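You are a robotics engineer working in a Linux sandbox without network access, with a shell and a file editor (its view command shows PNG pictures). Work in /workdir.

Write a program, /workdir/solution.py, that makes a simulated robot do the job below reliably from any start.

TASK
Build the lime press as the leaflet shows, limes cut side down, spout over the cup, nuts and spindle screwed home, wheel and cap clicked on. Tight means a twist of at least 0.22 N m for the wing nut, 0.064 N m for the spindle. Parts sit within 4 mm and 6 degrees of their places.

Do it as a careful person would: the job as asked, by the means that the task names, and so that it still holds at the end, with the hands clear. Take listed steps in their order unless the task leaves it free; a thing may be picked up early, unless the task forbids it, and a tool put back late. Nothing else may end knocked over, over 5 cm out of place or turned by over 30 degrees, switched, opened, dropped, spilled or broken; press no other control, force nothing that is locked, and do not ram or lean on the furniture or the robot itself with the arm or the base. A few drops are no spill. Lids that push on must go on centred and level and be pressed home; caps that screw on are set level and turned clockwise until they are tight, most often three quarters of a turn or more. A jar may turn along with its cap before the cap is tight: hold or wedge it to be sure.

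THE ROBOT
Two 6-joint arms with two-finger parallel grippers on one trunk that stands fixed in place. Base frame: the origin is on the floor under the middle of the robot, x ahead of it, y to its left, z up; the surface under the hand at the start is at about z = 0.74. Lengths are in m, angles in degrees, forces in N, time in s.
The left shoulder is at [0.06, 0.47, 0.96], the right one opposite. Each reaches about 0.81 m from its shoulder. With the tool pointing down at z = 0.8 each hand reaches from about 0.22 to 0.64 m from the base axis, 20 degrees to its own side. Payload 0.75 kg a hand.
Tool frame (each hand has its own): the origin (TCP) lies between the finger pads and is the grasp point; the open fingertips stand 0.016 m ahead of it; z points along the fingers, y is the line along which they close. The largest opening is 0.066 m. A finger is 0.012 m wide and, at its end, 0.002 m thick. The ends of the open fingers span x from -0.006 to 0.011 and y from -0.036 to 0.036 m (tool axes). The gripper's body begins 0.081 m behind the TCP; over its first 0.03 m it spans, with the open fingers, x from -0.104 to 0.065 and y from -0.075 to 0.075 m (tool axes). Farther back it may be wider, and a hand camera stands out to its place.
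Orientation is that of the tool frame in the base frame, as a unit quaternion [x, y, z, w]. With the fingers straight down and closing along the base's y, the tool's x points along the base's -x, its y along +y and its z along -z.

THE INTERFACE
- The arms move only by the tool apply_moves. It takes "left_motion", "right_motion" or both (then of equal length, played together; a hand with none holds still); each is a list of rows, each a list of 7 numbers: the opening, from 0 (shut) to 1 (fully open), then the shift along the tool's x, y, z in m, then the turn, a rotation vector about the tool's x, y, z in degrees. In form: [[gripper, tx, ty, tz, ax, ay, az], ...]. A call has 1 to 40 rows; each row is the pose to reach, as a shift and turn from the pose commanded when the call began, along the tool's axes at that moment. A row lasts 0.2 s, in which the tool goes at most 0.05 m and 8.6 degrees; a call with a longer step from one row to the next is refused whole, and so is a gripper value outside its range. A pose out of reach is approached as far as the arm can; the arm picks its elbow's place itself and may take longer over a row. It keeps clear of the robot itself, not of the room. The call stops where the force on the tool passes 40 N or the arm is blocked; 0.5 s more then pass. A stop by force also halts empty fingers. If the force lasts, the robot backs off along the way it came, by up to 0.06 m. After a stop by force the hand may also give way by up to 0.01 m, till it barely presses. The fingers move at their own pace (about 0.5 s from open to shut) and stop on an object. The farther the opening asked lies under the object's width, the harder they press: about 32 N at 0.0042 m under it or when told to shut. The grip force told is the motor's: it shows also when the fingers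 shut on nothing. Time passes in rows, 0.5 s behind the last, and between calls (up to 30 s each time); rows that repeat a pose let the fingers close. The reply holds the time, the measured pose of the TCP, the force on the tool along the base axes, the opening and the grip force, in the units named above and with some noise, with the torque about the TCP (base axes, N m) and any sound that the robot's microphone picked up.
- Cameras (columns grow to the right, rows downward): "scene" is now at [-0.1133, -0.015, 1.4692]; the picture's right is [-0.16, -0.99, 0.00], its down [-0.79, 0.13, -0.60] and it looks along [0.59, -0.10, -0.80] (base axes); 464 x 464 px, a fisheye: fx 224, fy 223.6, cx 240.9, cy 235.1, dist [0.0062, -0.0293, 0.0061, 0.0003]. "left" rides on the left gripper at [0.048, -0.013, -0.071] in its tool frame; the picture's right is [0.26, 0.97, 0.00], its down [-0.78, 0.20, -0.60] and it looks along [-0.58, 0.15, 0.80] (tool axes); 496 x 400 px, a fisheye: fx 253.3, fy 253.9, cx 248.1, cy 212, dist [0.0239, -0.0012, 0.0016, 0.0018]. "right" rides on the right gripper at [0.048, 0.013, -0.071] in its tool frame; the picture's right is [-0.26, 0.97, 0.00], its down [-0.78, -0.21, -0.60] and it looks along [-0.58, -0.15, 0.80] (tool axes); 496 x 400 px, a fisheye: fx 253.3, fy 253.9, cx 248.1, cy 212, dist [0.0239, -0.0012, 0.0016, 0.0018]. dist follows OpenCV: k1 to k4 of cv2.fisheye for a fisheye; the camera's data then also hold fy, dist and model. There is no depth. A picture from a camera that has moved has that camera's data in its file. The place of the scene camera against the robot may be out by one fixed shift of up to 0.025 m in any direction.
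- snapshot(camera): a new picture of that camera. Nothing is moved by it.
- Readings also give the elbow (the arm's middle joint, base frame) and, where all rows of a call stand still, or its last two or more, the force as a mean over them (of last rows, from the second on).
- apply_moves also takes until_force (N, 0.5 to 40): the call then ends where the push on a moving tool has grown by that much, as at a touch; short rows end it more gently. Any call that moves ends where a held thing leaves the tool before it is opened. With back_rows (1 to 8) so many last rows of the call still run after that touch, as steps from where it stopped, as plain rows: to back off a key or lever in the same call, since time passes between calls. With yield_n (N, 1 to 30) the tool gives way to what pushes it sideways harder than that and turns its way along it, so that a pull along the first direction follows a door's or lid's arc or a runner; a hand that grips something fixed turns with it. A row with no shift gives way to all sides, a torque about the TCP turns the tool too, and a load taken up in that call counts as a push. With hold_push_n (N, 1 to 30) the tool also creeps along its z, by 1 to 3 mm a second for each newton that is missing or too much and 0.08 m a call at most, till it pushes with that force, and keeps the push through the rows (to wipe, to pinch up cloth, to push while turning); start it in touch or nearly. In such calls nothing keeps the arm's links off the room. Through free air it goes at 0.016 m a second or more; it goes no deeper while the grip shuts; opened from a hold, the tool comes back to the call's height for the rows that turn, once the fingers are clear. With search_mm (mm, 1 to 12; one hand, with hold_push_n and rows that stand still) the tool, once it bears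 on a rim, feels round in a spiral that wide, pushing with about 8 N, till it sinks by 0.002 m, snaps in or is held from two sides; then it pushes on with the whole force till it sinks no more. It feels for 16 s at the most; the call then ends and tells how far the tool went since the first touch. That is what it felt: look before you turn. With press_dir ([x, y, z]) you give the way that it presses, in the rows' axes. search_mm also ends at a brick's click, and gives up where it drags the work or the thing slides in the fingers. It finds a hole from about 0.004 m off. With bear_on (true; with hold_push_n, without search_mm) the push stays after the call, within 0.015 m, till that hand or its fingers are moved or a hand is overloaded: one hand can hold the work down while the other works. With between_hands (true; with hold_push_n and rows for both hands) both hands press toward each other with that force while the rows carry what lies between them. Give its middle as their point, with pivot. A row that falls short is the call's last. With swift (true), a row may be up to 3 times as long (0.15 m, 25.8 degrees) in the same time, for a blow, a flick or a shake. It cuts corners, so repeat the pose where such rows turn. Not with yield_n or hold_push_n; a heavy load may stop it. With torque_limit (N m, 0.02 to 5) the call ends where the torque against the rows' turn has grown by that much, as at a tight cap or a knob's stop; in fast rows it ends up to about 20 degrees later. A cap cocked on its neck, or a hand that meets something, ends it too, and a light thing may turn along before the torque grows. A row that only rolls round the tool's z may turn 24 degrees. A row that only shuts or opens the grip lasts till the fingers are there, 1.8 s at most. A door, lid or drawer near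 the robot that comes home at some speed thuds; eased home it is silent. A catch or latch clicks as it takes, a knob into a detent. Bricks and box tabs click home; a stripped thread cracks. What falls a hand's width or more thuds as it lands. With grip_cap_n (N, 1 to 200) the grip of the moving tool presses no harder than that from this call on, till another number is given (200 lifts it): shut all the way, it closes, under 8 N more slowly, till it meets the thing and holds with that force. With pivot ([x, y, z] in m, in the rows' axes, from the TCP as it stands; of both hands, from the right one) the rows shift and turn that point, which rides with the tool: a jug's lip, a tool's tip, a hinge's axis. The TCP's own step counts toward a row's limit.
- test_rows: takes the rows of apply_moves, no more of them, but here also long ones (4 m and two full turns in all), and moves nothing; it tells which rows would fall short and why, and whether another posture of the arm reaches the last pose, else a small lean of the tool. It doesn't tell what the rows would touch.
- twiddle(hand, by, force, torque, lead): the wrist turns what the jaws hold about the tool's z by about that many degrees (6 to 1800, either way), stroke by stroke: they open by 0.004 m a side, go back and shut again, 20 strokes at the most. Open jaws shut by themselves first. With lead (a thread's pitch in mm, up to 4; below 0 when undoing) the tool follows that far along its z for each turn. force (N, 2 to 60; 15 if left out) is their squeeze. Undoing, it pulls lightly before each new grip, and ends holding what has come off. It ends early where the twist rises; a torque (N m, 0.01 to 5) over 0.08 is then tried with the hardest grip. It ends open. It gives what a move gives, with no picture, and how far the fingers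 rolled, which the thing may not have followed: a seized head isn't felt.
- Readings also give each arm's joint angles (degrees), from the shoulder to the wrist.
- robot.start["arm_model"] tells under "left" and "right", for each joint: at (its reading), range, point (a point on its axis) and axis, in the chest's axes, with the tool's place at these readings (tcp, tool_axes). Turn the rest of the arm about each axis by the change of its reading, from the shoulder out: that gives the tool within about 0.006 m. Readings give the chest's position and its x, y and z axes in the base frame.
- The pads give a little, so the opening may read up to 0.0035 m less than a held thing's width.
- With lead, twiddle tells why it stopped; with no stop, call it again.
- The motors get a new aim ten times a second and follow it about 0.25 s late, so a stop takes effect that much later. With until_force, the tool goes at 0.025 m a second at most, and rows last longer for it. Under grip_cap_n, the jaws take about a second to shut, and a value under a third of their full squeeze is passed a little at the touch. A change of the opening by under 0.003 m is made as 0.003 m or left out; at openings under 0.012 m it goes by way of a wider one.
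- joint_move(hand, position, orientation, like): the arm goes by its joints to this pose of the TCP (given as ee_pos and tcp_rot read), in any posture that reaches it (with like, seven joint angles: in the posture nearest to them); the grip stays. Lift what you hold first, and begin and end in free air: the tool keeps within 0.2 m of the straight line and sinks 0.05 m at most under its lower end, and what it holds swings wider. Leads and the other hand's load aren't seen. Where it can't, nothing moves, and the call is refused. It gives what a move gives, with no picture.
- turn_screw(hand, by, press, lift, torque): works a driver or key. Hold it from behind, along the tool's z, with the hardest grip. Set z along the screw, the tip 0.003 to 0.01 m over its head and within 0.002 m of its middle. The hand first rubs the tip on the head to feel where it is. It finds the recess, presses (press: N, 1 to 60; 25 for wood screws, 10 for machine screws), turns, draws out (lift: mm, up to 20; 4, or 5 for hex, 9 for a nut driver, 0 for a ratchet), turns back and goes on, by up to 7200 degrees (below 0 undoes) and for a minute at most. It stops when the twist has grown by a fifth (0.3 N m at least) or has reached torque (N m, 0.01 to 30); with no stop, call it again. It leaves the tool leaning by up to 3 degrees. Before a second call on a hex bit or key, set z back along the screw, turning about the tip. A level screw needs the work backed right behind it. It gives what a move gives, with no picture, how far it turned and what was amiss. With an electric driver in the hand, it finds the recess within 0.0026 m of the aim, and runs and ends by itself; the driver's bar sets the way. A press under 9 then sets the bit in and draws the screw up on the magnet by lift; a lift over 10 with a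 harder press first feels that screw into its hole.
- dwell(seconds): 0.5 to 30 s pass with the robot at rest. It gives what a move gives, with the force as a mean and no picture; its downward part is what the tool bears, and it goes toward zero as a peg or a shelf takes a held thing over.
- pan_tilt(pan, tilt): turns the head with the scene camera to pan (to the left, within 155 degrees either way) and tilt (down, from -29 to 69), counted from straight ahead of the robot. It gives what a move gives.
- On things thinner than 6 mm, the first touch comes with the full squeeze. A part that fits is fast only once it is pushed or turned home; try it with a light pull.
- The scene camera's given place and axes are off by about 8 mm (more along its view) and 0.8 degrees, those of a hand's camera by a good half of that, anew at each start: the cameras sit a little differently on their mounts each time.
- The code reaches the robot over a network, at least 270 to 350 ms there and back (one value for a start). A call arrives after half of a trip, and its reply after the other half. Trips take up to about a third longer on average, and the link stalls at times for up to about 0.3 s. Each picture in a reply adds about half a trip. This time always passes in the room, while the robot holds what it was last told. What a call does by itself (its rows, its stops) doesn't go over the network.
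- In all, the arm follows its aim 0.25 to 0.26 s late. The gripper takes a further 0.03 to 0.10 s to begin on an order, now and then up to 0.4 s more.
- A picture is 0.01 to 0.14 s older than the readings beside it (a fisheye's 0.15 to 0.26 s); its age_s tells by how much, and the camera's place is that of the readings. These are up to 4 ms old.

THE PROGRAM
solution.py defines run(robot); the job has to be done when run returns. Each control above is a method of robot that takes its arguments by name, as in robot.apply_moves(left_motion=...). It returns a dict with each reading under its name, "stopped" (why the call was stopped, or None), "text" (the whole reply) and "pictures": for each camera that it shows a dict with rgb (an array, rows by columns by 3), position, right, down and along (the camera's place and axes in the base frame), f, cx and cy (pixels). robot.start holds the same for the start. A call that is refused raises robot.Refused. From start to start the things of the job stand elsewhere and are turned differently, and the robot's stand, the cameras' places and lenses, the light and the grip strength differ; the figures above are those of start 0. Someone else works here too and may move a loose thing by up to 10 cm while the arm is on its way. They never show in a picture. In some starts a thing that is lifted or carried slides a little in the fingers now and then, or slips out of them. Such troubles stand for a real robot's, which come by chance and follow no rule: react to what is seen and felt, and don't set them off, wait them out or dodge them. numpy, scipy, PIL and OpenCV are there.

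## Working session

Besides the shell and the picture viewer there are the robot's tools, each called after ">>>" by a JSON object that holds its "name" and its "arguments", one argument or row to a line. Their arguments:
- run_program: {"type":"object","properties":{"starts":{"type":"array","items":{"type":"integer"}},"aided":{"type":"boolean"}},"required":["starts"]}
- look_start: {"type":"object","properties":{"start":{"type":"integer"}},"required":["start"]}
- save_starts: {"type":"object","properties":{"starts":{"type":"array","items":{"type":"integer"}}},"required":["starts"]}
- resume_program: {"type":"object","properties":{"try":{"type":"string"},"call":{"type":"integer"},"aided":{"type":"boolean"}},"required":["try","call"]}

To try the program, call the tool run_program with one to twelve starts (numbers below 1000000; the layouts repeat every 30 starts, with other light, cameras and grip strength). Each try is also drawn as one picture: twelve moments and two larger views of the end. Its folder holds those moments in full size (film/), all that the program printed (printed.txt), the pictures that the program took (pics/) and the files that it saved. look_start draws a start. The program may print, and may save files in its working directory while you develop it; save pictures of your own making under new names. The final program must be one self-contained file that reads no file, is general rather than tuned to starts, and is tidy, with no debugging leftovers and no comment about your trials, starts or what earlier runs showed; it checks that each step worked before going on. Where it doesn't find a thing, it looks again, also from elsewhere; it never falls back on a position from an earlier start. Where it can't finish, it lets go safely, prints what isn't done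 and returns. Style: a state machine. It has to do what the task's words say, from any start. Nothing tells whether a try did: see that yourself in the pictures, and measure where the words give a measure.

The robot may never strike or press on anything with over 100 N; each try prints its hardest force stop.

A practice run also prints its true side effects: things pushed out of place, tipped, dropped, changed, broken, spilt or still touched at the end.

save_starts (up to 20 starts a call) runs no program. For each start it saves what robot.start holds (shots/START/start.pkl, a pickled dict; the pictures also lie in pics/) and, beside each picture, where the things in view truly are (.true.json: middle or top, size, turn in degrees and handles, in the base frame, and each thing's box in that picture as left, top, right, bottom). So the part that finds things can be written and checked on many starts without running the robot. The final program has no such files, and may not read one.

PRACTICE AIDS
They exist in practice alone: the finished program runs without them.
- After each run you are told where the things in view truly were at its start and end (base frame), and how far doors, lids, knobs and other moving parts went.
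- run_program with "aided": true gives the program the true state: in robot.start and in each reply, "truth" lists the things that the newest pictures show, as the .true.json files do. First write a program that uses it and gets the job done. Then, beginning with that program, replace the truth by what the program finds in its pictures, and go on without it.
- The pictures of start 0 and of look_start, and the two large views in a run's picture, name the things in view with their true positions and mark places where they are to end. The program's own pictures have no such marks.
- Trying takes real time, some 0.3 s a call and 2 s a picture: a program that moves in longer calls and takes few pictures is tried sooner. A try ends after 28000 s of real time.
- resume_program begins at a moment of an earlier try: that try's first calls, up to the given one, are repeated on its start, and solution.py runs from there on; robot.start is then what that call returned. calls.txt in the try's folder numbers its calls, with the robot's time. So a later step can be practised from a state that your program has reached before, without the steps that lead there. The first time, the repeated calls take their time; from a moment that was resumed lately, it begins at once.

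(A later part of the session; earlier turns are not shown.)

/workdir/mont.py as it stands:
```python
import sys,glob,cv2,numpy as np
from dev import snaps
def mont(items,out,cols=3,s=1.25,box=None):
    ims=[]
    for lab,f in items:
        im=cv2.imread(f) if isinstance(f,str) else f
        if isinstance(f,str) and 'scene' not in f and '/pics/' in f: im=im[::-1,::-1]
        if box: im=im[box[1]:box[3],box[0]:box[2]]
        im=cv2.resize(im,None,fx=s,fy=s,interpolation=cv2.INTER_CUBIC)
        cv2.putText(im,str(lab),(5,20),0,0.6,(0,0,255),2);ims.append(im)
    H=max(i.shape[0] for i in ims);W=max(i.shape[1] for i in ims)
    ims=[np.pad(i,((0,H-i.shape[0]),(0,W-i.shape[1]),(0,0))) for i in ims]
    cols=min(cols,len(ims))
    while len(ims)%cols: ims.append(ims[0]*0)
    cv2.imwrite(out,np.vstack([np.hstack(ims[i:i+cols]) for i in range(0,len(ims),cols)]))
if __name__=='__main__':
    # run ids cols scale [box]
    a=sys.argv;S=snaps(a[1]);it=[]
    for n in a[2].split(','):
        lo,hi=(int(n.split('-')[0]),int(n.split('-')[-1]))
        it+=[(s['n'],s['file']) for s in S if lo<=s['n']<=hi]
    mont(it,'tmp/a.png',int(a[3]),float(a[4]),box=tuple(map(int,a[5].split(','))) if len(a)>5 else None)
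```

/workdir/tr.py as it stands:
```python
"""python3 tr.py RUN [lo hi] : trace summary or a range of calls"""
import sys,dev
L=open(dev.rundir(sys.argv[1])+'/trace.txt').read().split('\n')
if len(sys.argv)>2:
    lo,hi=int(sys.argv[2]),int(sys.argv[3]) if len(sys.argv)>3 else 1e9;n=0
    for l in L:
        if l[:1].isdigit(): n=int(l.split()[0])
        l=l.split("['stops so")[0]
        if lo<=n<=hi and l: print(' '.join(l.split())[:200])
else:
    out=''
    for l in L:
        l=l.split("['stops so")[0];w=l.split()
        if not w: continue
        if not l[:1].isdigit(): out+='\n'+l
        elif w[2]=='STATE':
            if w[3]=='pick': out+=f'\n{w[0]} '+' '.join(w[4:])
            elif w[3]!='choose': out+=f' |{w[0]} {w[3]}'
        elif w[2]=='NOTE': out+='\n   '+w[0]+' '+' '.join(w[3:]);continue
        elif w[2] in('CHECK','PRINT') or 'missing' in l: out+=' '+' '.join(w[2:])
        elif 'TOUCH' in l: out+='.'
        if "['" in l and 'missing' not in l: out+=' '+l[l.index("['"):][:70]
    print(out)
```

View /workdir/tmp/a.png

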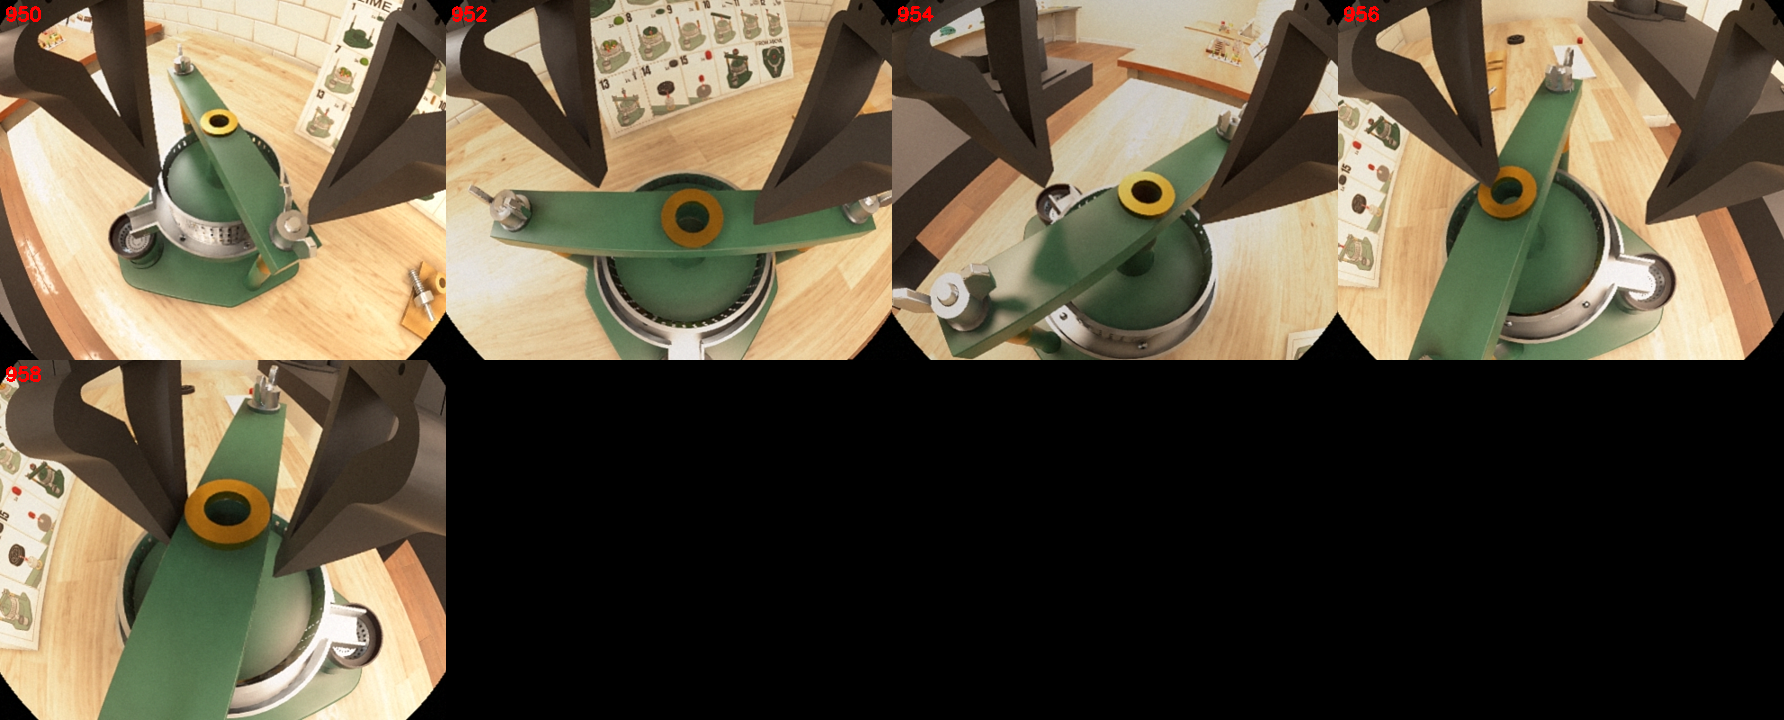

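```bash
cd /workdir; for s in 42 43 45 48 49 51 52 53 54 56; do echo "== $s"; grep -E "CENTRE|STATE nudge|CHECK (crossbar|spindle)" runs/043_start$s/trace.txt | cut -d' ' -f1,3- | cut -c1-70 | head -12; done; ls runs/043_start45 | grep -v ck_
```

```text
== 42
486 CENTRE ring[0.4 0.3 0.3] plate[ 0.4 -1.9  1.5]
486 STATE nudge left plate seat w23 lean0
505 CENTRE ring[3.3 0.3 0.5] plate[-0.  -0.   1.3]
505 STATE nudge left ring seat w4 lean0
522 CENTRE ring[-0.5  0.2  0.3] plate[ 1.  -0.7  1.3]
704 CHECK crossbar [-0.2  0.6  0. ] [0.  0.9 0.2] True
1053 CENTRE ring[-2.6  0.2  0.4] plate[ 1.  -0.7  1.3]
1053 STATE nudge left ring seat w4 lean0
1071 CENTRE ring[-0.2  0.2  0.3] plate[-2.4 -0.4  1.3]
1071 STATE nudge left plate seat w23 lean0
1082 CENTRE ring[-0.6  0.6  0.2] plate[-3.1 -0.   1.2]
1082 STATE nudge left plate seat w23 lean0
== 43
467 CENTRE ring[ 2.9  0.4 -0.4] plate[2.5 0.4 1. ]
467 STATE nudge left ring seat w4 lean0
483 CENTRE ring[ 0.2 -0.4  0.3] plate[2.1 0.3 1.1]
483 STATE nudge left plate seat w23 lean0
499 CENTRE ring[0.3 0.3 0.2] plate[0.8 0.4 1.2]
629 CHECK crossbar [-0.5 -0.4 -0.6] [-0.5 -0.3 -0. ] True
954 CENTRE ring[-1.4 -0.2  0.2] plate[-2.5  0.1  1.1]
954 STATE nudge left plate seat w23 lean0
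966 CENTRE ring[-1.4 -0.2  0.2] plate[-0.   0.   1.3]
969 CENTRE ring[-1.4 -0.2  0.2] plate[-0.   0.   1.3]
972 CENTRE ring[-1.4 -0.2  0.2] plate[-0.   0.   1.3]
== 45
392 CENTRE ring[0.4 2.6 0.1] plate[1.  2.2 1.4]
392 STATE nudge left ring seat w4 lean20
411 CENTRE ring[0.7 1.4 0. ] plate[1.5 2.4 1.1]
411 STATE nudge left plate seat w23 lean0
428 CENTRE ring[0.2 1.7 0. ] plate[-0.   0.   1.9]
428 STATE nudge left ring seat w4 lean20
449 CENTRE ring[ 0.1  1.6 -0.2] plate[ 0.1 -0.1  1. ]
588 CHECK crossbar [-0.6 -0.9 -0.6] [-0.1 -0.2 -0.2] True
876 CENTRE ring[0.5 1.3 0.1] plate[-0.2  0.   1.2]
964 CHECK spindle [0.7 0.6 0.6] [ 0.4 -2.4 92.5] True
== 48
454 CENTRE ring[0.7 0.9 0.5] plate[0.4 1.2 1. ]
570 CHECK crossbar [-0.2  0.6 -0.1] [-0.  -0.1 -0.1] True
== 49
330 CENTRE ring[0.5 1.  0.2] plate[-0.3  1.   1.2]
507 CHECK crossbar [1.  3.1 9.1] [ 2.1  0.4 -0.2] False
535 CHECK crossbar [-0.6  0.2 -0.4] [-0.2 -0.1 -0.2] True
872 CENTRE ring[-1.1  1.1  0.4] plate[-2.2  1.   1.6]
872 STATE nudge left plate seat w23 lean0
889 CENTRE ring[-1.1  0.9  0.4] plate[0.3 0.9 2.4]
976 CHECK spindle [ 0.4  0.4 -0.1] [ -0.3  -0.1 -96.4] True
== 51
403 CENTRE ring[-0.6 -0.9  0.5] plate[-0.4 -0.7  1.1]
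532 CHECK crossbar [-0.1  0.8  0.1] [-0.4 -0.1 -0.5] True
818 CENTRE ring[-1.7 -0.7  0.8] plate[-0.4 -0.7  1.1]
818 STATE nudge left ring seat w4 lean20
833 CENTRE ring[ 0.5 -0.1  1. ] plate[-0.7  0.   1.7]
916 CHECK spindle [ 1.4 -0.4 -0.1] [  -0.4    0.1 -106.3] True
== 52
440 CENTRE ring[-0.3  1.2  0.2] plate[-0.9  1.7  1.2]
440 STATE nudge left plate seat w23 lean0
457 CENTRE ring[ 0.3  2.1 -0. ] plate[-0.   0.   1.3]
457 STATE nudge left ring seat w4 lean30
475 CENTRE ring[-0.5  0.5 -0.1] plate[0.5 1.6 1.1]
475 STATE nudge left plate seat w23 lean0
495 CENTRE ring[-1.   0.1 -0.2] plate[-0.5 -0.1  0.8]
626 CHECK crossbar [ 0.3 -0.2 -0.2] [-0.  -0.2  0.4] True
1063 CENTRE ring[-1.  -0.  -0.3] plate[-1.  -0.7  0.8]
1152 CHECK spindle [-1.4 -0.5 -0.4] [  -1.6   -0.2 -134.1] True
== 53
378 CENTRE ring[ 0.9 -0.3 -0.5] plate[0.6 1.  0.5]
508 CHECK crossbar [ 0.6 -0.6 -0.4] [-0.4 -0.1  0. ] True
== 54
478 CENTRE ring[-1.8  2.   0.5] plate[-2.8  2.3  0.8]
478 STATE nudge left ring seat w4 lean0
496 CENTRE ring[-0.5  1.1  0.2] plate[-2.1  2.5  1. ]
496 STATE nudge left plate seat w23 lean0
512 CENTRE ring[-0.8  0.8  0.3] plate[0.1 0.4 1.1]
645 CHECK crossbar [-0.7  0.1 -0.1] [-0.5  0.   0.1] True
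== 56
390 CENTRE ring[ 0.4 -1.8  0. ] plate[ 1.1 -1.1  0.9]
390 STATE nudge left ring seat w4 lean20
409 CENTRE ring[ 0.4 -2.6 -0.3] plate[ 1.1 -1.1  0.9]
409 STATE nudge left ring seat w4 lean20
427 CENTRE ring[-1.2 -2.9 -0.7] plate[ 1.1 -1.1  0.9]
427 STATE nudge left ring seat w4 lean10
446 CENTRE ring[ 0.5  0.3 -0.2] plate[ 1.6 -0.5  1.2]
446 STATE nudge left plate seat w23 lean0
595 CHECK crossbar [-0.4  0.1  0. ] [-0.5  0.1  0.1] True
916 CENTRE ring[-1.9  1.7  0.1] plate[ 0.  -0.   0.9]
916 STATE nudge left ring seat w4 lean30
932 CENTRE ring[-0.1  0.   0.3] plate[-1.8  0.1  0.8]
calls.txt
film
film.png
fits.pkl
log.pkl
pics
printed.txt
solution.py
trace.txt
```

```bash
cd /workdir; python3 tr.py 043.44 60 90 | cut -c1-190; python3 mont.py 043.44 68-80 4 0.9
```

```text
60 192s/473 l open 0.0 -> 2.5 sq33 moved [0.1 0.1 0.3]
61 194s/474 l 4 [519.7 341.2 793.8] err [3. 1.8 6.5] [-0.4 0.9 0.1] F [ 1.3 -0.7 -8.7] op2.5
61 194s/474 STATE put_down left pan stage w3 lean0
62 200s/478 l 21 [464.4 671.3 794.9] err [1. 0.8 2.1] [ 0. -0. 0.1] F [0.9 0.8 1.4] op2.5
63 200s/479 fit HELD pan [63] 0.38 [-0.6 1.5 2.5] [-1.5 1.2 2.8] 0.1s
64 202s/480 l 4 [460. 669.5 776.4] err [ 0.7 -0.5 1.3] [-0.1 0.3 -0. ] F [0.9 0.3 0.4] op2.5
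65 204s/482 l 4 TOUCH [460. 669.5 768.9] err [-0. -0.2 0. ] [0.1 0. 0.2] F [0.8 0.8 2.1] op2.5
66 206s/482 l open 9.7 -> 8.7 sq0 moved [ 0.1 -0.1 0.3]
67 208s/483 l 5 [460. 669.1 808.6] err [1. 0.3 1.2] [-0.1 -0. -0.1] F [ 0.1 0.2 -4.8] op8.7
68 208s/484 fit pan [68] 0.38 [ 0. -0.6 0.6] [-0.4 0.8 0.7] 0.1s
68 208s/484 STATE choose
68 208s/488 STATE pick left plate stage w23 lean0
69 216s/490 l 17 [354.2 334.7 820.1] err [-0.3 0.4 -1.7] [ 0.1 -0.4 -0.4] F [ 4.9 -3. -4.1] op65.7
70 216s/492 fit plate [70] 0.58 [-0. 0. -0.5] [ 0.9 -0.3 -0. ] 0.1s
71 220s/493 l 5 [339.2 308.4 805.1] err [0.5 0.2 1.2] [-0.1 -0. -0. ] F [ 2.3 -0.3 2.5] op36.9
72 220s/494 fit plate [70, 72] 0.57 [-0. -0. -0.1] [-0.1 -0.2 -0. ] 0.1s
73 222s/494 l 1 [339.3 308.9 801.7] err [-0.3 -0.5 0.8] [-0.1 0.2 0.1] F [ 1.7 -0.7 4.1] op36.9
74 224s/495 l 6 [339.3 308.9 778.7] err [-0.1 -0.8 -0.2] [0.1 0.2 0.2] F [ 1.4 -0.9 3.3] op36.9
75 226s/496 l 3 TOUCH [339.3 308.9 774.7] err [0.1 0.1 0.1] [-0.1 0.1 -0.2] F [ 2.5 -1.1 3.6] op36.9
76 227s/497 l open 0.0 -> 23.2 sq33 moved [ 0.3 -0.1 0.3]
77 229s/498 l 4 [339. 309.1 799.4] err [1.8 0.3 0.4] [ 0.1 0.1 -0.2] F [-1.1 0.1 -8.3] op23.2
77 229s/498 STATE put_down left plate stage w23 lean0
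78 233s/501 l 14 [457.5 396.6 798.9] err [ -7.6 -0.2 -18.3] [-0.2 -2. -0. ] F [-6.2 0.7 35.3] op23.2
79 233s/502 fit HELD plate [79] 0.51 [ 0.9 -0.2 -6.1] [-0.7 1.3 0. ] 0.1s
80 236s/504 l 9 [458.3 396.7 773.9] err [-13.1 -0.6 -43.5] [-0.4 -2.7 -0. ] F [-1.8 -0.7 2.1] op23.2 stopped in row 6 (left hand): the force on the tool passed its limit at 51 N (the reading
80 236s/504 PRINT put_down: the left arm was stopped: stopped in row 6 (left hand): the force on the tool passed its limit at 51 N (the readings are from after the stop); the commanded pose 
80 236s/504 STATE recover left plate stage w23 lean0
81 237s/505 l 4 [470. 393.4 847.7] err [3. 0.1 5.9] [ 0.1 1.2 -0.1] F [ 0.3 0.7 -7.3] op23.2
81 237s/509 STATE put_down left plate stage w23 lean0
83 242s/513 l 5 [458.3 396.7 792.9] err [ -9.5 0.7 -24.9] [-0.1 -2.9 -0.4] F [ 0.4 -0.2 2.5] op23.2 stopped in row 7 (left hand): the force on the tool passed its limit at 40 N (the readings
83 242s/513 PRINT put_down: the left arm was stopped: stopped in row 7 (left hand): the force on the tool passed its limit at 40 N (the readings are from after the stop); the commanded pose 
83 242s/513 STATE recover left plate stage w23 lean0
84 243s/514 l 4 [467.2 395.3 847.9] err [3. 0.6 5.3] [-0.1 0.6 -0.2] F [ 0.9 1. -8.3] op23.2
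84 243s/518 STATE put_down left plate stage w23 lean0
86 248s/521 l 5 [458.3 376.7 792.9] err [ -9.7 -1.1 -24.6] [-0.2 -2.8 -0.4] F [-0.8 -0.3 5.1] op23.2 stopped in row 8 (left hand): the force on the tool passed its limit at 40 N (the reading
86 248s/521 PRINT put_down: the left arm was stopped: stopped in row 8 (left hand): the force on the tool passed its limit at 40 N (the readings are from after the stop); the commanded pose 
86 248s/521 STATE recover left plate stage w23 lean0
87 249s/522 l 4 [466.9 373.5 847.6] err [3.3 0.3 5.7] [-0. 0.9 -0. ] F [ 0.1 0.4 -7. ] op23.2
87 249s/523 STATE put_down left plate stage w23 lean0
89 253s/526 l 4 [458.3 376.7 792.9] err [ -9.7 -0.3 -24.8] [ 0.1 -2.9 -0.5] F [-0.1 0.8 5.1] op23.2 stopped in row 7 (left hand): the force on the tool passed its limit at 40 N (the readings
89 253s/526 PRINT put_down: the left arm was stopped: stopped in row 7 (left hand): the force on the tool passed its limit at 40 N (the readings are from after the stop); the commanded pose 
89 253s/526 STATE recover left plate stage w23 lean0
90 255s/527 l 4 [467.2 374.2 847.9] err [3.4 0.1 4.6] [ 0. 1. -0.] F [-0.5 0. -7.4] op23.2
90 255s/528 STATE put_down left plate stage w23 lean0
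```

View /workdir/tmp/a.png

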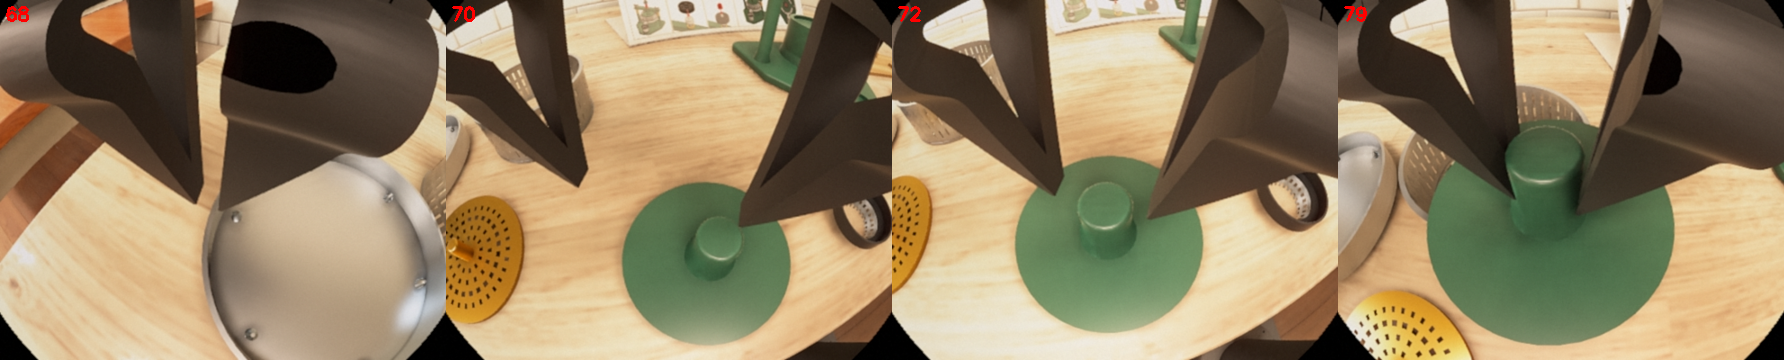

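```bash
cd /workdir; python3 tr.py 043.53 778 832 | cut -c1-150; python3 fitview.py 043.53 788,791,795,801,803,805 nut 0.1
```

```text
778 1913s/1755 fit nut [778] 0.49 [-0.6 -0.8 -0.1] [ 0.2 0. -1.5] 0.1s
778 1913s/1755 STATE choose
778 1913s/1759 STATE pick left nut seat w17 lean0
779 1925s/1762 r 28 [ 300. -400. 1030.] err [ 0.4 0.6 -1.6] [-0.2 -0.1 0.1] F [5.4 1.5 3.6] op23.8
780 1932s/1765 l 27 [281.8 -8.5 803.7] err [-0.6 0.1 0. ] [0.2 0. 0.2] F [ 0.3 -2.6 3.4] op65.8
781 1932s/1766 fit nut [781] 0.47 [-0. -0.4 -0.1] [-0. 0. 0.2] 0.2s
782 1935s/1767 l 3 [311.4 -7.5 788.7] err [ 0.2 2.7 -0.3] [-0. -0.2 -0.4] F [ 0.8 -1.5 2.8] op30.8
783 1935s/1768 fit nut [781, 783] 0.48 [-0.1 0.1 0.2] [ 0. -0. -0.] 0.2s
784 1937s/1769 l 2 [311.5 -7.6 784.5] err [ 1.8 -0.5 3.1] [0.4 0.5 0. ] F [-5.5 8.3 1.1] op30.8
785 1939s/1769 l 5 [311.5 -7.6 762. ] err [-0.4 0.6 -1.2] [ 0. 0. -0.3] F [ 0.6 -2. 2.9] op30.8
786 1941s/1770 l 3 TOUCH [311.5 -7.6 758. ] err [0.5 0.1 0.3] [ 0.1 0.3 -0.2] F [-0.5 1.2 3.5] op30.8
787 1943s/1771 l open 0.0 -> 15.7 sq33 moved [-0.9 0.2 0.2]
788 1945s/1772 l 4 [311.9 -8. 782.5] err [ 0.7 -0.3 3.7] [0.3 0.6 0. ] F [-0.2 -1.4 -6.2] op15.7
788 1945s/1772 STATE insert left nut seat w17 lean0
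789 1950s/1775 l 17 [399. 112. 979.7] err [4.1 2.5 1.2] [ 0.4 0.1 -0.2] F [11. -9.9 2.1] op15.7
790 1950s/1776 fit HELD nut [790] 0.47 [ 0.4 -0. -0.2] [ 0.4 -1.1 0.5] 0.1s
790 1950s/1776 fit base [790] 0.37 [ 3.1 -3.1 -1.5] [ 0.4 -0.3 -0.5] 0.1s
791 1953s/1778 l 7 [426.3 103.3 962.5] err [-0.8 1.8 -0.4] [-0.1 -0. 0. ] F [ 1.4 -1.3 3. ] op15.7
792 1953s/1779 fit HELD nut [792] 0.38 [ 0.1 -0. 0. ] [ 0.1 0.3 -0.1] 0.1s
792 1953s/1779 fit base [790, 792] 0.39 [ 0.1 -0.1 -0.1] [ 0. -0. 0.1] 0.1s
793 1956s/1780 l 3 [426.4 103.9 959.3] err [-0. 0.5 1.7] [-0. 0. -0.] F [ 12. -11.7 1.4] op15.7
794 1957s/1781 l 1 [426.4 103.9 956.3] err [-0.4 0.6 0.2] [-0.1 -0.1 0.1] F [ 11.8 -10.5 2.2] op15.7
795 1958s/1782 l 1 [426.4 103.9 956.3] err [ 0.7 -1.5 0.1] [0.5 0.2 0.1] F [ 2.3 -3.1 -2.6] op15.7
796 1960s/1783 l 1 [426.4 103.9 956.3] err [-0.3 -0.1 -0.2] [ 0.1 -0.1 -0.3] F [ 6.4 -5.1 -0.6] op15.7
797 1962s/1785 l 4 TOUCH [426.4 103.8 948.8] err [-0.4 0.5 -3. ] [-0.3 -0.2 -0.3] F [ 5.2 -4.1 12.1] op15.7
798 1962s/1786 fit HELD nut [798] 0.44 [ 0.2 -0.1 -0.1] [ 0.3 0.6 -0.5] 0.1s
798 1962s/1786 STATE screw left nut seat w17 lean0
799 1964s/1789 roll 21@14 q6 69->90 z212.1 Mz0.03 Fz5.4 op15.7
800 1967s/1792 roll -180@23 q6 90->-90 z206.6 Mz0.00 Fz2.8 op49.7 ['heard: thud']
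801 1967s/1793 fit base [801] 0.31 [ 0.3 -0.2 0. ] [ 0. 0. -0.] 0.1s
801 1967s/1793 fit nut [801] 0.13 [0.5 0.5 0.4] [ -0.3 0.3 -27.9] 0.1s
801 1967s/1793 PRINT screw: the nut isn't on its thread
801 1967s/1793 STATE recover left nut seat w17 lean0
802 1970s/1794 l 4 [427.5 104.2 976.6] err [-0. -1. 0.4] [-0.1 -0. -0.2] F [-0.3 0.5 -2.8] op49.7
802 1970s/1794 STATE choose
802 1970s/1794 STATE search
803 1975s/1796 l 19 [ 399.1 142.2 1067. ] err [-0.5 -0. 0.4] [ 0. 0. -0.4] F [ 8.5 -7.6 3.2] op65.8
805 1980s/1798 l 10 [ 445.4 146. 1067. ] err [0.2 0.5 0.9] [ 0.1 0.3 -0.1] F [-11.1 8. -6. ] op65.8
806 1980s/1799 STATE locate
806 1980s/1809 [] missing []
806 1980s/1809 STATE choose
806 1980s/1814 STATE pick left nut seat w17 lean0
807 2000s/1820 l 25 [293.5 178.4 803.8] err [2.4 0.1 1.8] [-0.1 0.1 0.3] F [-1.7 1.6 1.5] op65.8
808 2000s/1821 fit nut [808] 0.38 [ 0.3 -0.5 0. ] [-0. -0. 1.6] 0.1s
809 2003s/1822 l 4 [286. 148.8 788.8] err [ 0.9 -0.2 -0.2] [ 0.2 -0.2 0.3] F [ 0.6 -0.3 3.6] op30.8
810 2003s/1823 fit nut [808, 810] 0.38 [-0.3 -0.1 0.5] [0. 0. 0.2] 0.2s
811 2005s/1824 l 2 [286.3 148.6 784.2] err [ 0.9 0.6 -0.5] [ 0.1 0. -0. ] F [-4.4 5.3 1.6] op30.8
812 2007s/1825 l 6 [286.3 148.6 761.6] err [0.1 0.3 0.7] [ 0.1 0.2 -0. ] F [-3.9 5.8 3.7] op30.8
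813 2009s/1825 l 2 TOUCH [286.3 148.6 757.6] err [-1.2 -1.9 -1.4] [ 0.3 -0.5 0. ] F [-0.2 1.4 3. ] op30.8
814 2011s/1826 l open 0.0 -> 15.7 sq33 moved [0.1 0. 0.4]
815 2012s/1827 l 4 [286.9 146.5 783.6] err [ 0.5 -0.6 -0.2] [-0.2 0. -0.3] F [ 0.5 0. -6.2] op15.7
815 2012s/1827 STATE insert left nut seat w17 lean0
816 2019s/1831 l 25 [398.3 114.1 983.4] err [ 1.4 0.4 -0.3] [-0.2 0.1 -0.5] F [-8.4 8.4 -3.2] op15.7
817 2019s/1832 fit HELD nut [817] 0.48 [-0.2 -0. -0.5] [ 0.3 -1.2 -0. ] 0.1s
817 2019s/1832 fit base [817] 0.42 [-1. 2. -2.1] [0.1 0.1 0.6] 0.1s
818 2023s/1834 l 7 [426.5 100.6 965.9] err [-0.3 1.3 -8.5] [-0.8 -0.1 -0.2] F [ 3.2 -3.7 2.8] op15.7
819 2023s/1835 fit HELD nut [819] 0.44 [-0.3 0. -0.4] [ 0.5 -0.6 -0. ] 0.1s
819 2023s/1835 fit base [817, 819] 0.41 [ 0.1 0. -0.2] [0. 0. 0.] 0.1s
820 2026s/1837 l 6 [426.5 100.9 962.6] err [-0.8 -0.3 1.7] [-0.1 -0. -0.1] F [-2.9 2. -0.4] op15.7
821 2027s/1837 l 1 [426.5 100.9 959.6] err [-1.1 -0.1 0.2] [-0.1 -0.1 -0.1] F [ 1.1 -1.4 3.6] op15.7
822 2028s/1838 l 1 [426.5 100.9 959.6] err [-0.3 0.3 1.5] [ 0.4 0.1 -0.1] F [-10.8 9.1 -3.6] op15.7
823 2031s/1840 l 4 TOUCH [426.5 100.9 952.1] err [ 0. 1. -0.8] [-0.1 -0. -0.2] F [ 10.6 -10.3 2.9] op15.7
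824 2031s/1841 fit HELD nut [824] 0.47 [-0.4 0. -0.3] [ 0.5 0. -0.3] 0.1s
825 2033s/1843 l 2 TOUCH [427.4 100.5 950.4] err [ 0. 0.1 -2.5] [-0.1 -0. 0.1] F [-1.9 1.6 6. ] op15.7
826 2034s/1844 l 2 TOUCH [427.4 100.5 947.9] err [-0.2 1. -5. ] [-0.4 -0.1 0.1] F [ 4.1 -2.7 13.9] op15.7
826 2034s/1844 STATE screw left nut seat w17 lean0
827 2036s/1847 roll 21@14 q6 69->89 z213.0 Mz0.04 Fz9.9 op15.7
828 2039s/1850 roll -180@23 q6 89->-90 z204.1 Mz0.00 Fz0.1 op49.7 ['heard: thud']
829 2039s/1851 fit base [829] 0.27 [-0.9 -1. 0.2] [ 0. -0.1 -0. ] 0.1s
829 2039s/1851 fit nut [829] 0.13 [0.8 0.5 1.4] [ -0.3 1.1 -48. ] 0.1s
829 2039s/1851 PRINT screw: the nut isn't on its thread
829 2039s/1851 STATE recover left nut seat w17 lean0
830 2042s/1852 l 4 [428.1 102.2 974.1] err [-0.5 -0. 1.2] [-0.2 -0. -0.2] F [-1.2 -0.3 -4.3] op49.7
830 2042s/1852 STATE choose
830 2042s/1852 STATE search
831 2047s/1854 l 19 [ 400.8 140.5 1068.9] err [-1.4 0.6 1.4] [ 0. -0. 0.1] F [ 9.2 -9.5 4.3] op65.8
```

View /workdir/tmp/a.png

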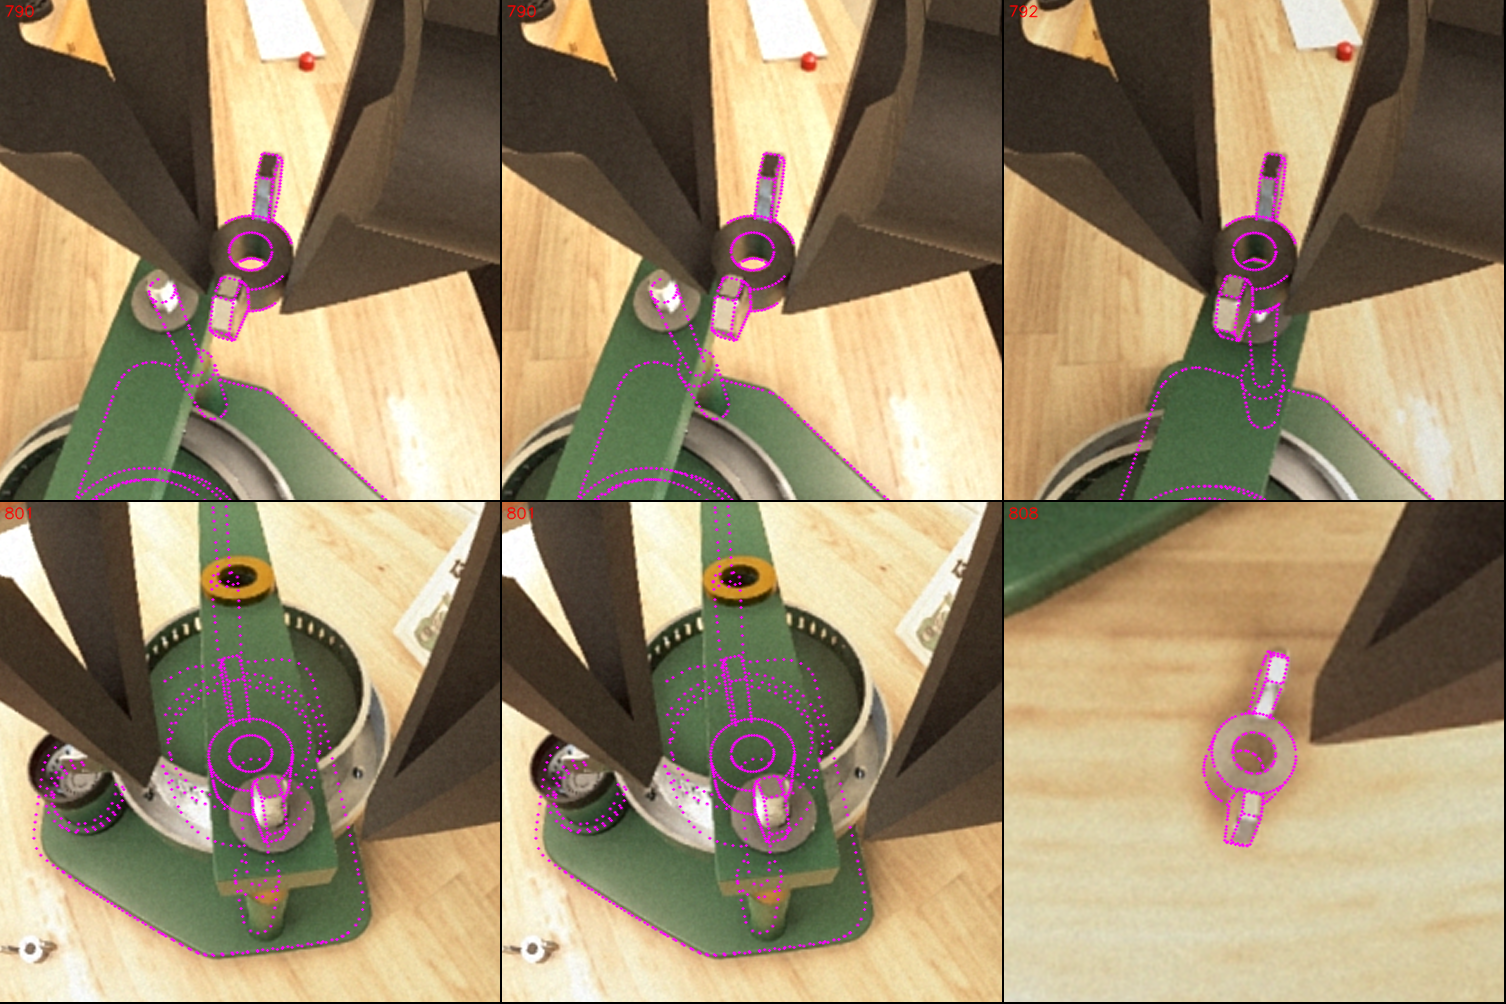

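```bash
cd /workdir; cat src/40_fit.py; cat src/20_view.py | sed -n 1,136p
```

```text
# ---------------------------------------------------------------- fitting shapes to pictures

def hidden_by(things, eye, points):
    hidden = np.zeros(len(points), bool)
    for thing in things:
        back = inverse(thing.frame)
        hidden |= thing.kind.hides(carry(back, eye), carry(back, points))
    return hidden


def seen_edges(shape, frame, view, blockers=(), most=260):
    """Where a placed shape's edges show: their points, pixels and normals in the picture."""
    eye = carry(inverse(frame), view.eye)
    local, steps = shape.outline(eye)
    points = carry(frame, local)
    pixels = view.pixels(points)
    along = view.pixels(carry(frame, local + 0.1 * steps)) - pixels
    run = np.cumsum(10 * length(along) * view.shows(pixels))
    kept = np.diff(np.floor(run / max(1.5, run.max(initial=0) / most / 1.3)), prepend=0) > 0
    kept[kept] = ~shape.hides(eye, local[kept])
    kept[kept] = ~hidden_by([*blockers, *view.load], view.eye, points[kept])
    return points[kept], pixels[kept], unit(along[kept])[:, ::-1] * [-1, 1]


class Probe:
    """The edges that views should show of a placed shape, and how they shift with a small move of it."""

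    def __init__(self, shape, frame, views, blockers, most=260):
        self.frame, self.pivot, self.scans, slopes = frame, carry(frame, shape.middle), [], [np.zeros((0, 6))]
        for view in views:
            points, pixels, normals = seen_edges(shape, frame, view, blockers, most)
            if len(points):
                shift = ((view.pixels(points + 1e-4 * np.eye(3)[:, None]) - pixels) * normals).sum(-1).T / 1e-4
                slopes.append(np.hstack([shift, np.cross(points - self.pivot, shift)]))
                self.scans.append((view, pixels, normals))
        self.slope = np.concatenate(slopes)

    def strength(self, offsets):
        return np.concatenate([view.edge_strength(pixels, normals, offsets) for view, pixels, normals in self.scans])

    def moved(self, step):
        return pose(self.pivot) @ twist(step) @ pose(-self.pivot) @ self.frame

    def best_move(self, spread, tries=1200):
        """Of many random moves within a spread (6 x n), the one that puts the most edges on edges, and its merit."""
        draws = np.random.default_rng(0).uniform(-1, 1, (spread.shape[1], tries))
        draws[:, 0] = 0
        shifts = (self.slope @ spread).astype(np.float32) @ draws.astype(np.float32)
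        reach = float(np.clip(np.percentile(np.abs(shifts[:, :50]).max(1), 90), 2, 60))
        strength = self.strength(np.linspace(-reach, reach, 2 * int(reach) + 21)).astype(np.float32)
        count = strength.shape[1]
        strength = cv2.GaussianBlur(strength, (0, 1), count / 30) - cv2.GaussianBlur(strength, (0, 1), count / 8)
        index = np.clip((shifts / reach + 1) * (count - 1) / 2 + 0.5, 0, count - 1).astype(np.int32)
        merit = np.take_along_axis(strength, index, 1).sum(0) / (len(index) + 15)
        return spread @ draws[:, merit.argmax()], merit.max()

    def refined(self, spread, gone):
        """The move onto the nearest edges and their agreement with it; gone is the move made so far."""
        offsets = np.arange(-3, 3.01, 0.2)
        strength = self.strength(offsets)
        peaks = np.where((strength >= np.roll(strength, 1, 1)) & (strength > np.roll(strength, -1, 1)), strength, 0)
        peaks[:, [0, -1]] = 0
        slope, x = self.slope @ spread, np.zeros(spread.shape[1])
        made = np.linalg.lstsq(spread, gone, rcond=None)[0]
        for window in (1.5, 1.2, 1.0, 0.8, 0.7, 0.7):
            votes = peaks * np.exp(-0.5 * ((offsets - (slope @ x)[:, None]) / window) ** 2)
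            weighted = slope.T * votes.max(1) ** 2
            doubt = 2 + 0.08 * (votes.max(1) ** 2).sum()
            x = np.linalg.solve(weighted @ slope + doubt * np.eye(len(x)),
                                weighted @ offsets[votes.argmax(1)] - doubt * made)
        return spread @ x, votes.max(1)

    def weakest(self, agreement):
        """What the agreement would add up to if all edges did as badly as those of the worst direction."""
        total, directions = 0, turn(Z, np.arange(0, 180, 15) * DEG)[:, :2, 0].T
        for _, _, normals in self.scans:
            weights, own, agreement = (normals @ directions) ** 4, agreement[:len(normals)], agreement[len(normals):]
            total += len(own) * (own @ weights / (weights.sum(0) + 1e-9)).min()
        return total


def freedom(shift, lift, tilt, spin):
    """How far a thing may be from where it is thought: sideways and up in mm, tilted and spun in degrees."""
    return np.diag([shift * MM, shift * MM, lift * MM, tilt * DEG, tilt * DEG, spin * DEG])


def fit_pose(shape, frame, views, spread, blockers=(), search=(1, 0.4, 0.15)):
    """Moves a placed shape, within a spread, onto the views' edges; gives its frame and a score from 0 to 1.
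    A small steel part has no telling colour, so its edges have to agree all round."""
    gone = np.zeros(6)
    for share in (*search, None, None):
        probe = Probe(shape, frame, views, blockers, 260 if share is None else 120)
        if len(probe.slope) < 12:
            return frame, 0.0
        if share is None:
            step, agreement = probe.refined(spread, gone)
        else:
            step, _ = probe.best_move(spread * share)
        frame, gone = probe.moved(step), gone + step
    most = 1.5 * probe.weakest(agreement) if shape.small and shape.colour == "steel" else np.inf
    return frame, min(agreement.sum(), most) / (len(agreement) + 15)


# ---------------------------------------------------------------- pictures

def given_camera(picture):
    axes = np.column_stack([picture["right"], picture["down"], picture["along"]])
    return pose(picture["position"], Rotation.from_matrix(axes).as_matrix())


def above(value, limit, width):
    """A soft step from 0 to 1."""
    return np.clip(0.5 + (value - limit) / width, 0, 1)


def tints(image, window):
    """How well each pixel fits each colour, in per cent; the window spans the surroundings, in pixels."""
    image = np.clip(image, 0, 255).astype(np.uint8)
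    red, green, blue = np.log(image + np.float32(8)).transpose(2, 0, 1)
    usual = np.log(cv2.medianBlur(image, window | 1) + np.float32(8)).transpose(2, 0, 1)
    warm, yellow, dark = red - green, green - blue, usual[0] - red
    unlike = np.maximum(above(dark, 0.14, 0.16), above(usual[0] - usual[2] - red + blue, 0.14, 0.16))
    greenish, dull = above(-warm, 0.08, 0.15), above(0.17, np.abs(warm - 0.13), 0.1) * above(-yellow, -0.45, 0.2)
    fits = {"green": greenish * above(-yellow, -0.85, 0.3), "lime": greenish * above(yellow, 0.8, 0.3),
            "red": above(warm, 0.7, 0.3), "brass": above(warm, 0.03, 0.1) * above(yellow, 0.95, 0.4),
            "black": dull * above(dark, 0.6, 0.5), "steel": dull * unlike,
            "wood": above(warm, 0.14, 0.1) * above(yellow, 0.48, 0.2),
            "white": above(-yellow, -0.1, 0.1) * above(red, 5.2, 0.3),
            "paper": above(-warm, -0.1, 0.08) * above(-yellow, -0.3, 0.15) * (1 - greenish)}
    return {colour: (100 * fit + 0.5).astype(np.uint8) for colour, fit in fits.items()}


def edge_tensor(image):
    """The colour gradient's structure tensor (xx, xy, yy), scaled by the brightness around."""
    image = cv2.GaussianBlur(image.astype(np.float32), (0, 0), 0.6)
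    scale = 1 / (cv2.GaussianBlur(image.mean(2), (0, 0), 4) + 60)
    across, down = (cv2.Scharr(image, -1, *order) / 32 * scale[..., None] for order in ((1, 0), (0, 1)))
    return np.stack([(across * across).mean(2), (across * down).mean(2), (down * down).mean(2)], -1)


class View:
    """A fisheye picture with the pose of its camera."""

    def __init__(self, picture, arm=None):
        self.rgb = np.asarray(picture["rgb"], np.uint8)
        self.focal = np.array([picture["f"], picture["fy"]])
        self.centre = np.array([picture["cx"], picture["cy"]])
        self.dist = np.array(picture["dist"])
        self.arm, self.frame, self.load = arm, given_camera(picture), []
        if arm:
            self.motor, self.opening = arm.motor.copy(), arm.opening
            self.locate()

    def locate(self):
        self.tool = self.arm.tool_at(self.arm.true_angles(self.motor))
        self.frame = self.tool @ self.arm.mount

    @property
    def eye(self):
        return self.frame[:3, 3]

    def stretch(self, angle):
        square, k = angle * angle, self.dist
        return 1 + square * (k[0] + square * (k[1] + square * (k[2] + square * k[3])))

    def pixels(self, points, frame=None):
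        frame = self.frame if frame is None else frame
        local = (points - frame[:3, 3]) @ frame[:3, :3]
        across = np.hypot(local[..., 0], local[..., 1]) + 1e-12
        angle = np.minimum(np.arctan2(across, local[..., 2]), 1.5)
        return self.centre + self.focal * local[..., :2] * (angle * self.stretch(angle) / across)[..., None]

    def local_rays(self, pixels):
        flat = (pixels - self.centre) / self.focal
        bent = angle = length(flat)
        for _ in range(5):
            angle = bent / self.stretch(angle)
        return np.concatenate([unit(flat) * np.sin(angle)[..., None], np.cos(angle)[..., None]], -1)

    def on_level(self, pixels, height):
        rays = self.local_rays(np.asarray(pixels, float)) @ self.frame[:3, :3].T
        return self.eye + rays * (height - self.eye[2]) / np.minimum(rays[..., 2:], -1e-3)

    def sample(self, image, pixels):
        """Bilinear values of an image at pixels of shape (rows, columns, 2)."""
        return cv2.remap(image, pixels.astype(np.float32), None, cv2.INTER_LINEAR)

    @cached_property
    def gradients(self):
        return edge_tensor(self.rgb)

    @cached_property
    def tints(self):
        return tints(self.rgb, 71)

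    def edge_strength(self, pixels, normals, offsets):
        """From 0 to 1, how plain an edge runs across each normal at each offset along it."""
        scan = pixels[:, None] + normals[:, None] * offsets[:, None]
        xx, xy, yy = cv2.split(cv2.remap(self.gradients, scan.astype(np.float32), None, cv2.INTER_CUBIC))
        nx, ny = normals.T[..., None]
        across = np.maximum(nx * nx * xx + 2 * nx * ny * xy + ny * ny * yy, 0)
        strength = np.maximum(np.sqrt(across) - np.sqrt(np.maximum(xx + yy - across, 0)), 0)
        return strength / (strength + 0.03)

    def shows(self, pixels):
        columns, rows = np.clip(np.round(pixels), 0, np.array(self.clear_mask.shape[::-1]) - 1).astype(int).T
        return self.clear_mask[rows, columns] > 0

    @cached_property
    def clear_mask(self):
        """Where neither the lens's rim nor a finger is."""
        rows, columns = self.rgb.shape[:2]
        mask = np.zeros((rows, columns), np.uint8)
        cv2.circle(mask, tuple(np.round(self.centre).astype(int).tolist()), int(self.focal[0] * 1.06), 1, -1)
        mask[:2] = mask[-2:] = mask[:, :2] = mask[:, -2:] = 0
        if self.arm:
            cover = np.zeros_like(mask)
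            for side, piece in itertools.product((1, -1), FINGER_PIECES):
                corners = on_finger(piece, side, self.opening)
                dense = np.concatenate([np.linspace(a, b, 6) for a, b in itertools.combinations(corners, 2)])
                cv2.fillConvexPoly(cover, cv2.convexHull(self.pixels(dense, self.arm.mount).astype(np.int32)), 1)
            mask[cv2.dilate(cover, np.ones((5, 5), np.uint8)) > 0] = 0
        return mask


# Finger outlines in mm and tool axes, y counted from the fingertip's inner face.
FINGER_EDGES = [[(-1.27, -0.05, 16), (-25.21, 6.66, -50)],
                [(9.0, 0, 16), (-1.27, -0.05, 16)],
                [(8.38, 2.25, 16), (16.67, 19.92, -25)]]
FINGER_PIECES = [[(-1.3, 0, 16), (9, 0, 16), (8.4, 2.3, 16), (-1.3, 2.3, 16), (-29, 7.7, -60), (-29, 24, -60),
                  (21, 5.5, -40), (19.5, 26, -40)],
                 [(21, 5.5, -40), (19.5, 26, -40), (33, 7, -52), (33, 26, -52), (33, 7.5, -66), (33, 26, -66),
                  (-29, 7.7, -60), (-29, 26, -60), (0, 9, -90), (0, 26, -90)]]


def on_finger(points_mm, side, opening):
    return (np.array(points_mm) * MM + [0, opening / 2, 0]) * [1, side, 1]
```

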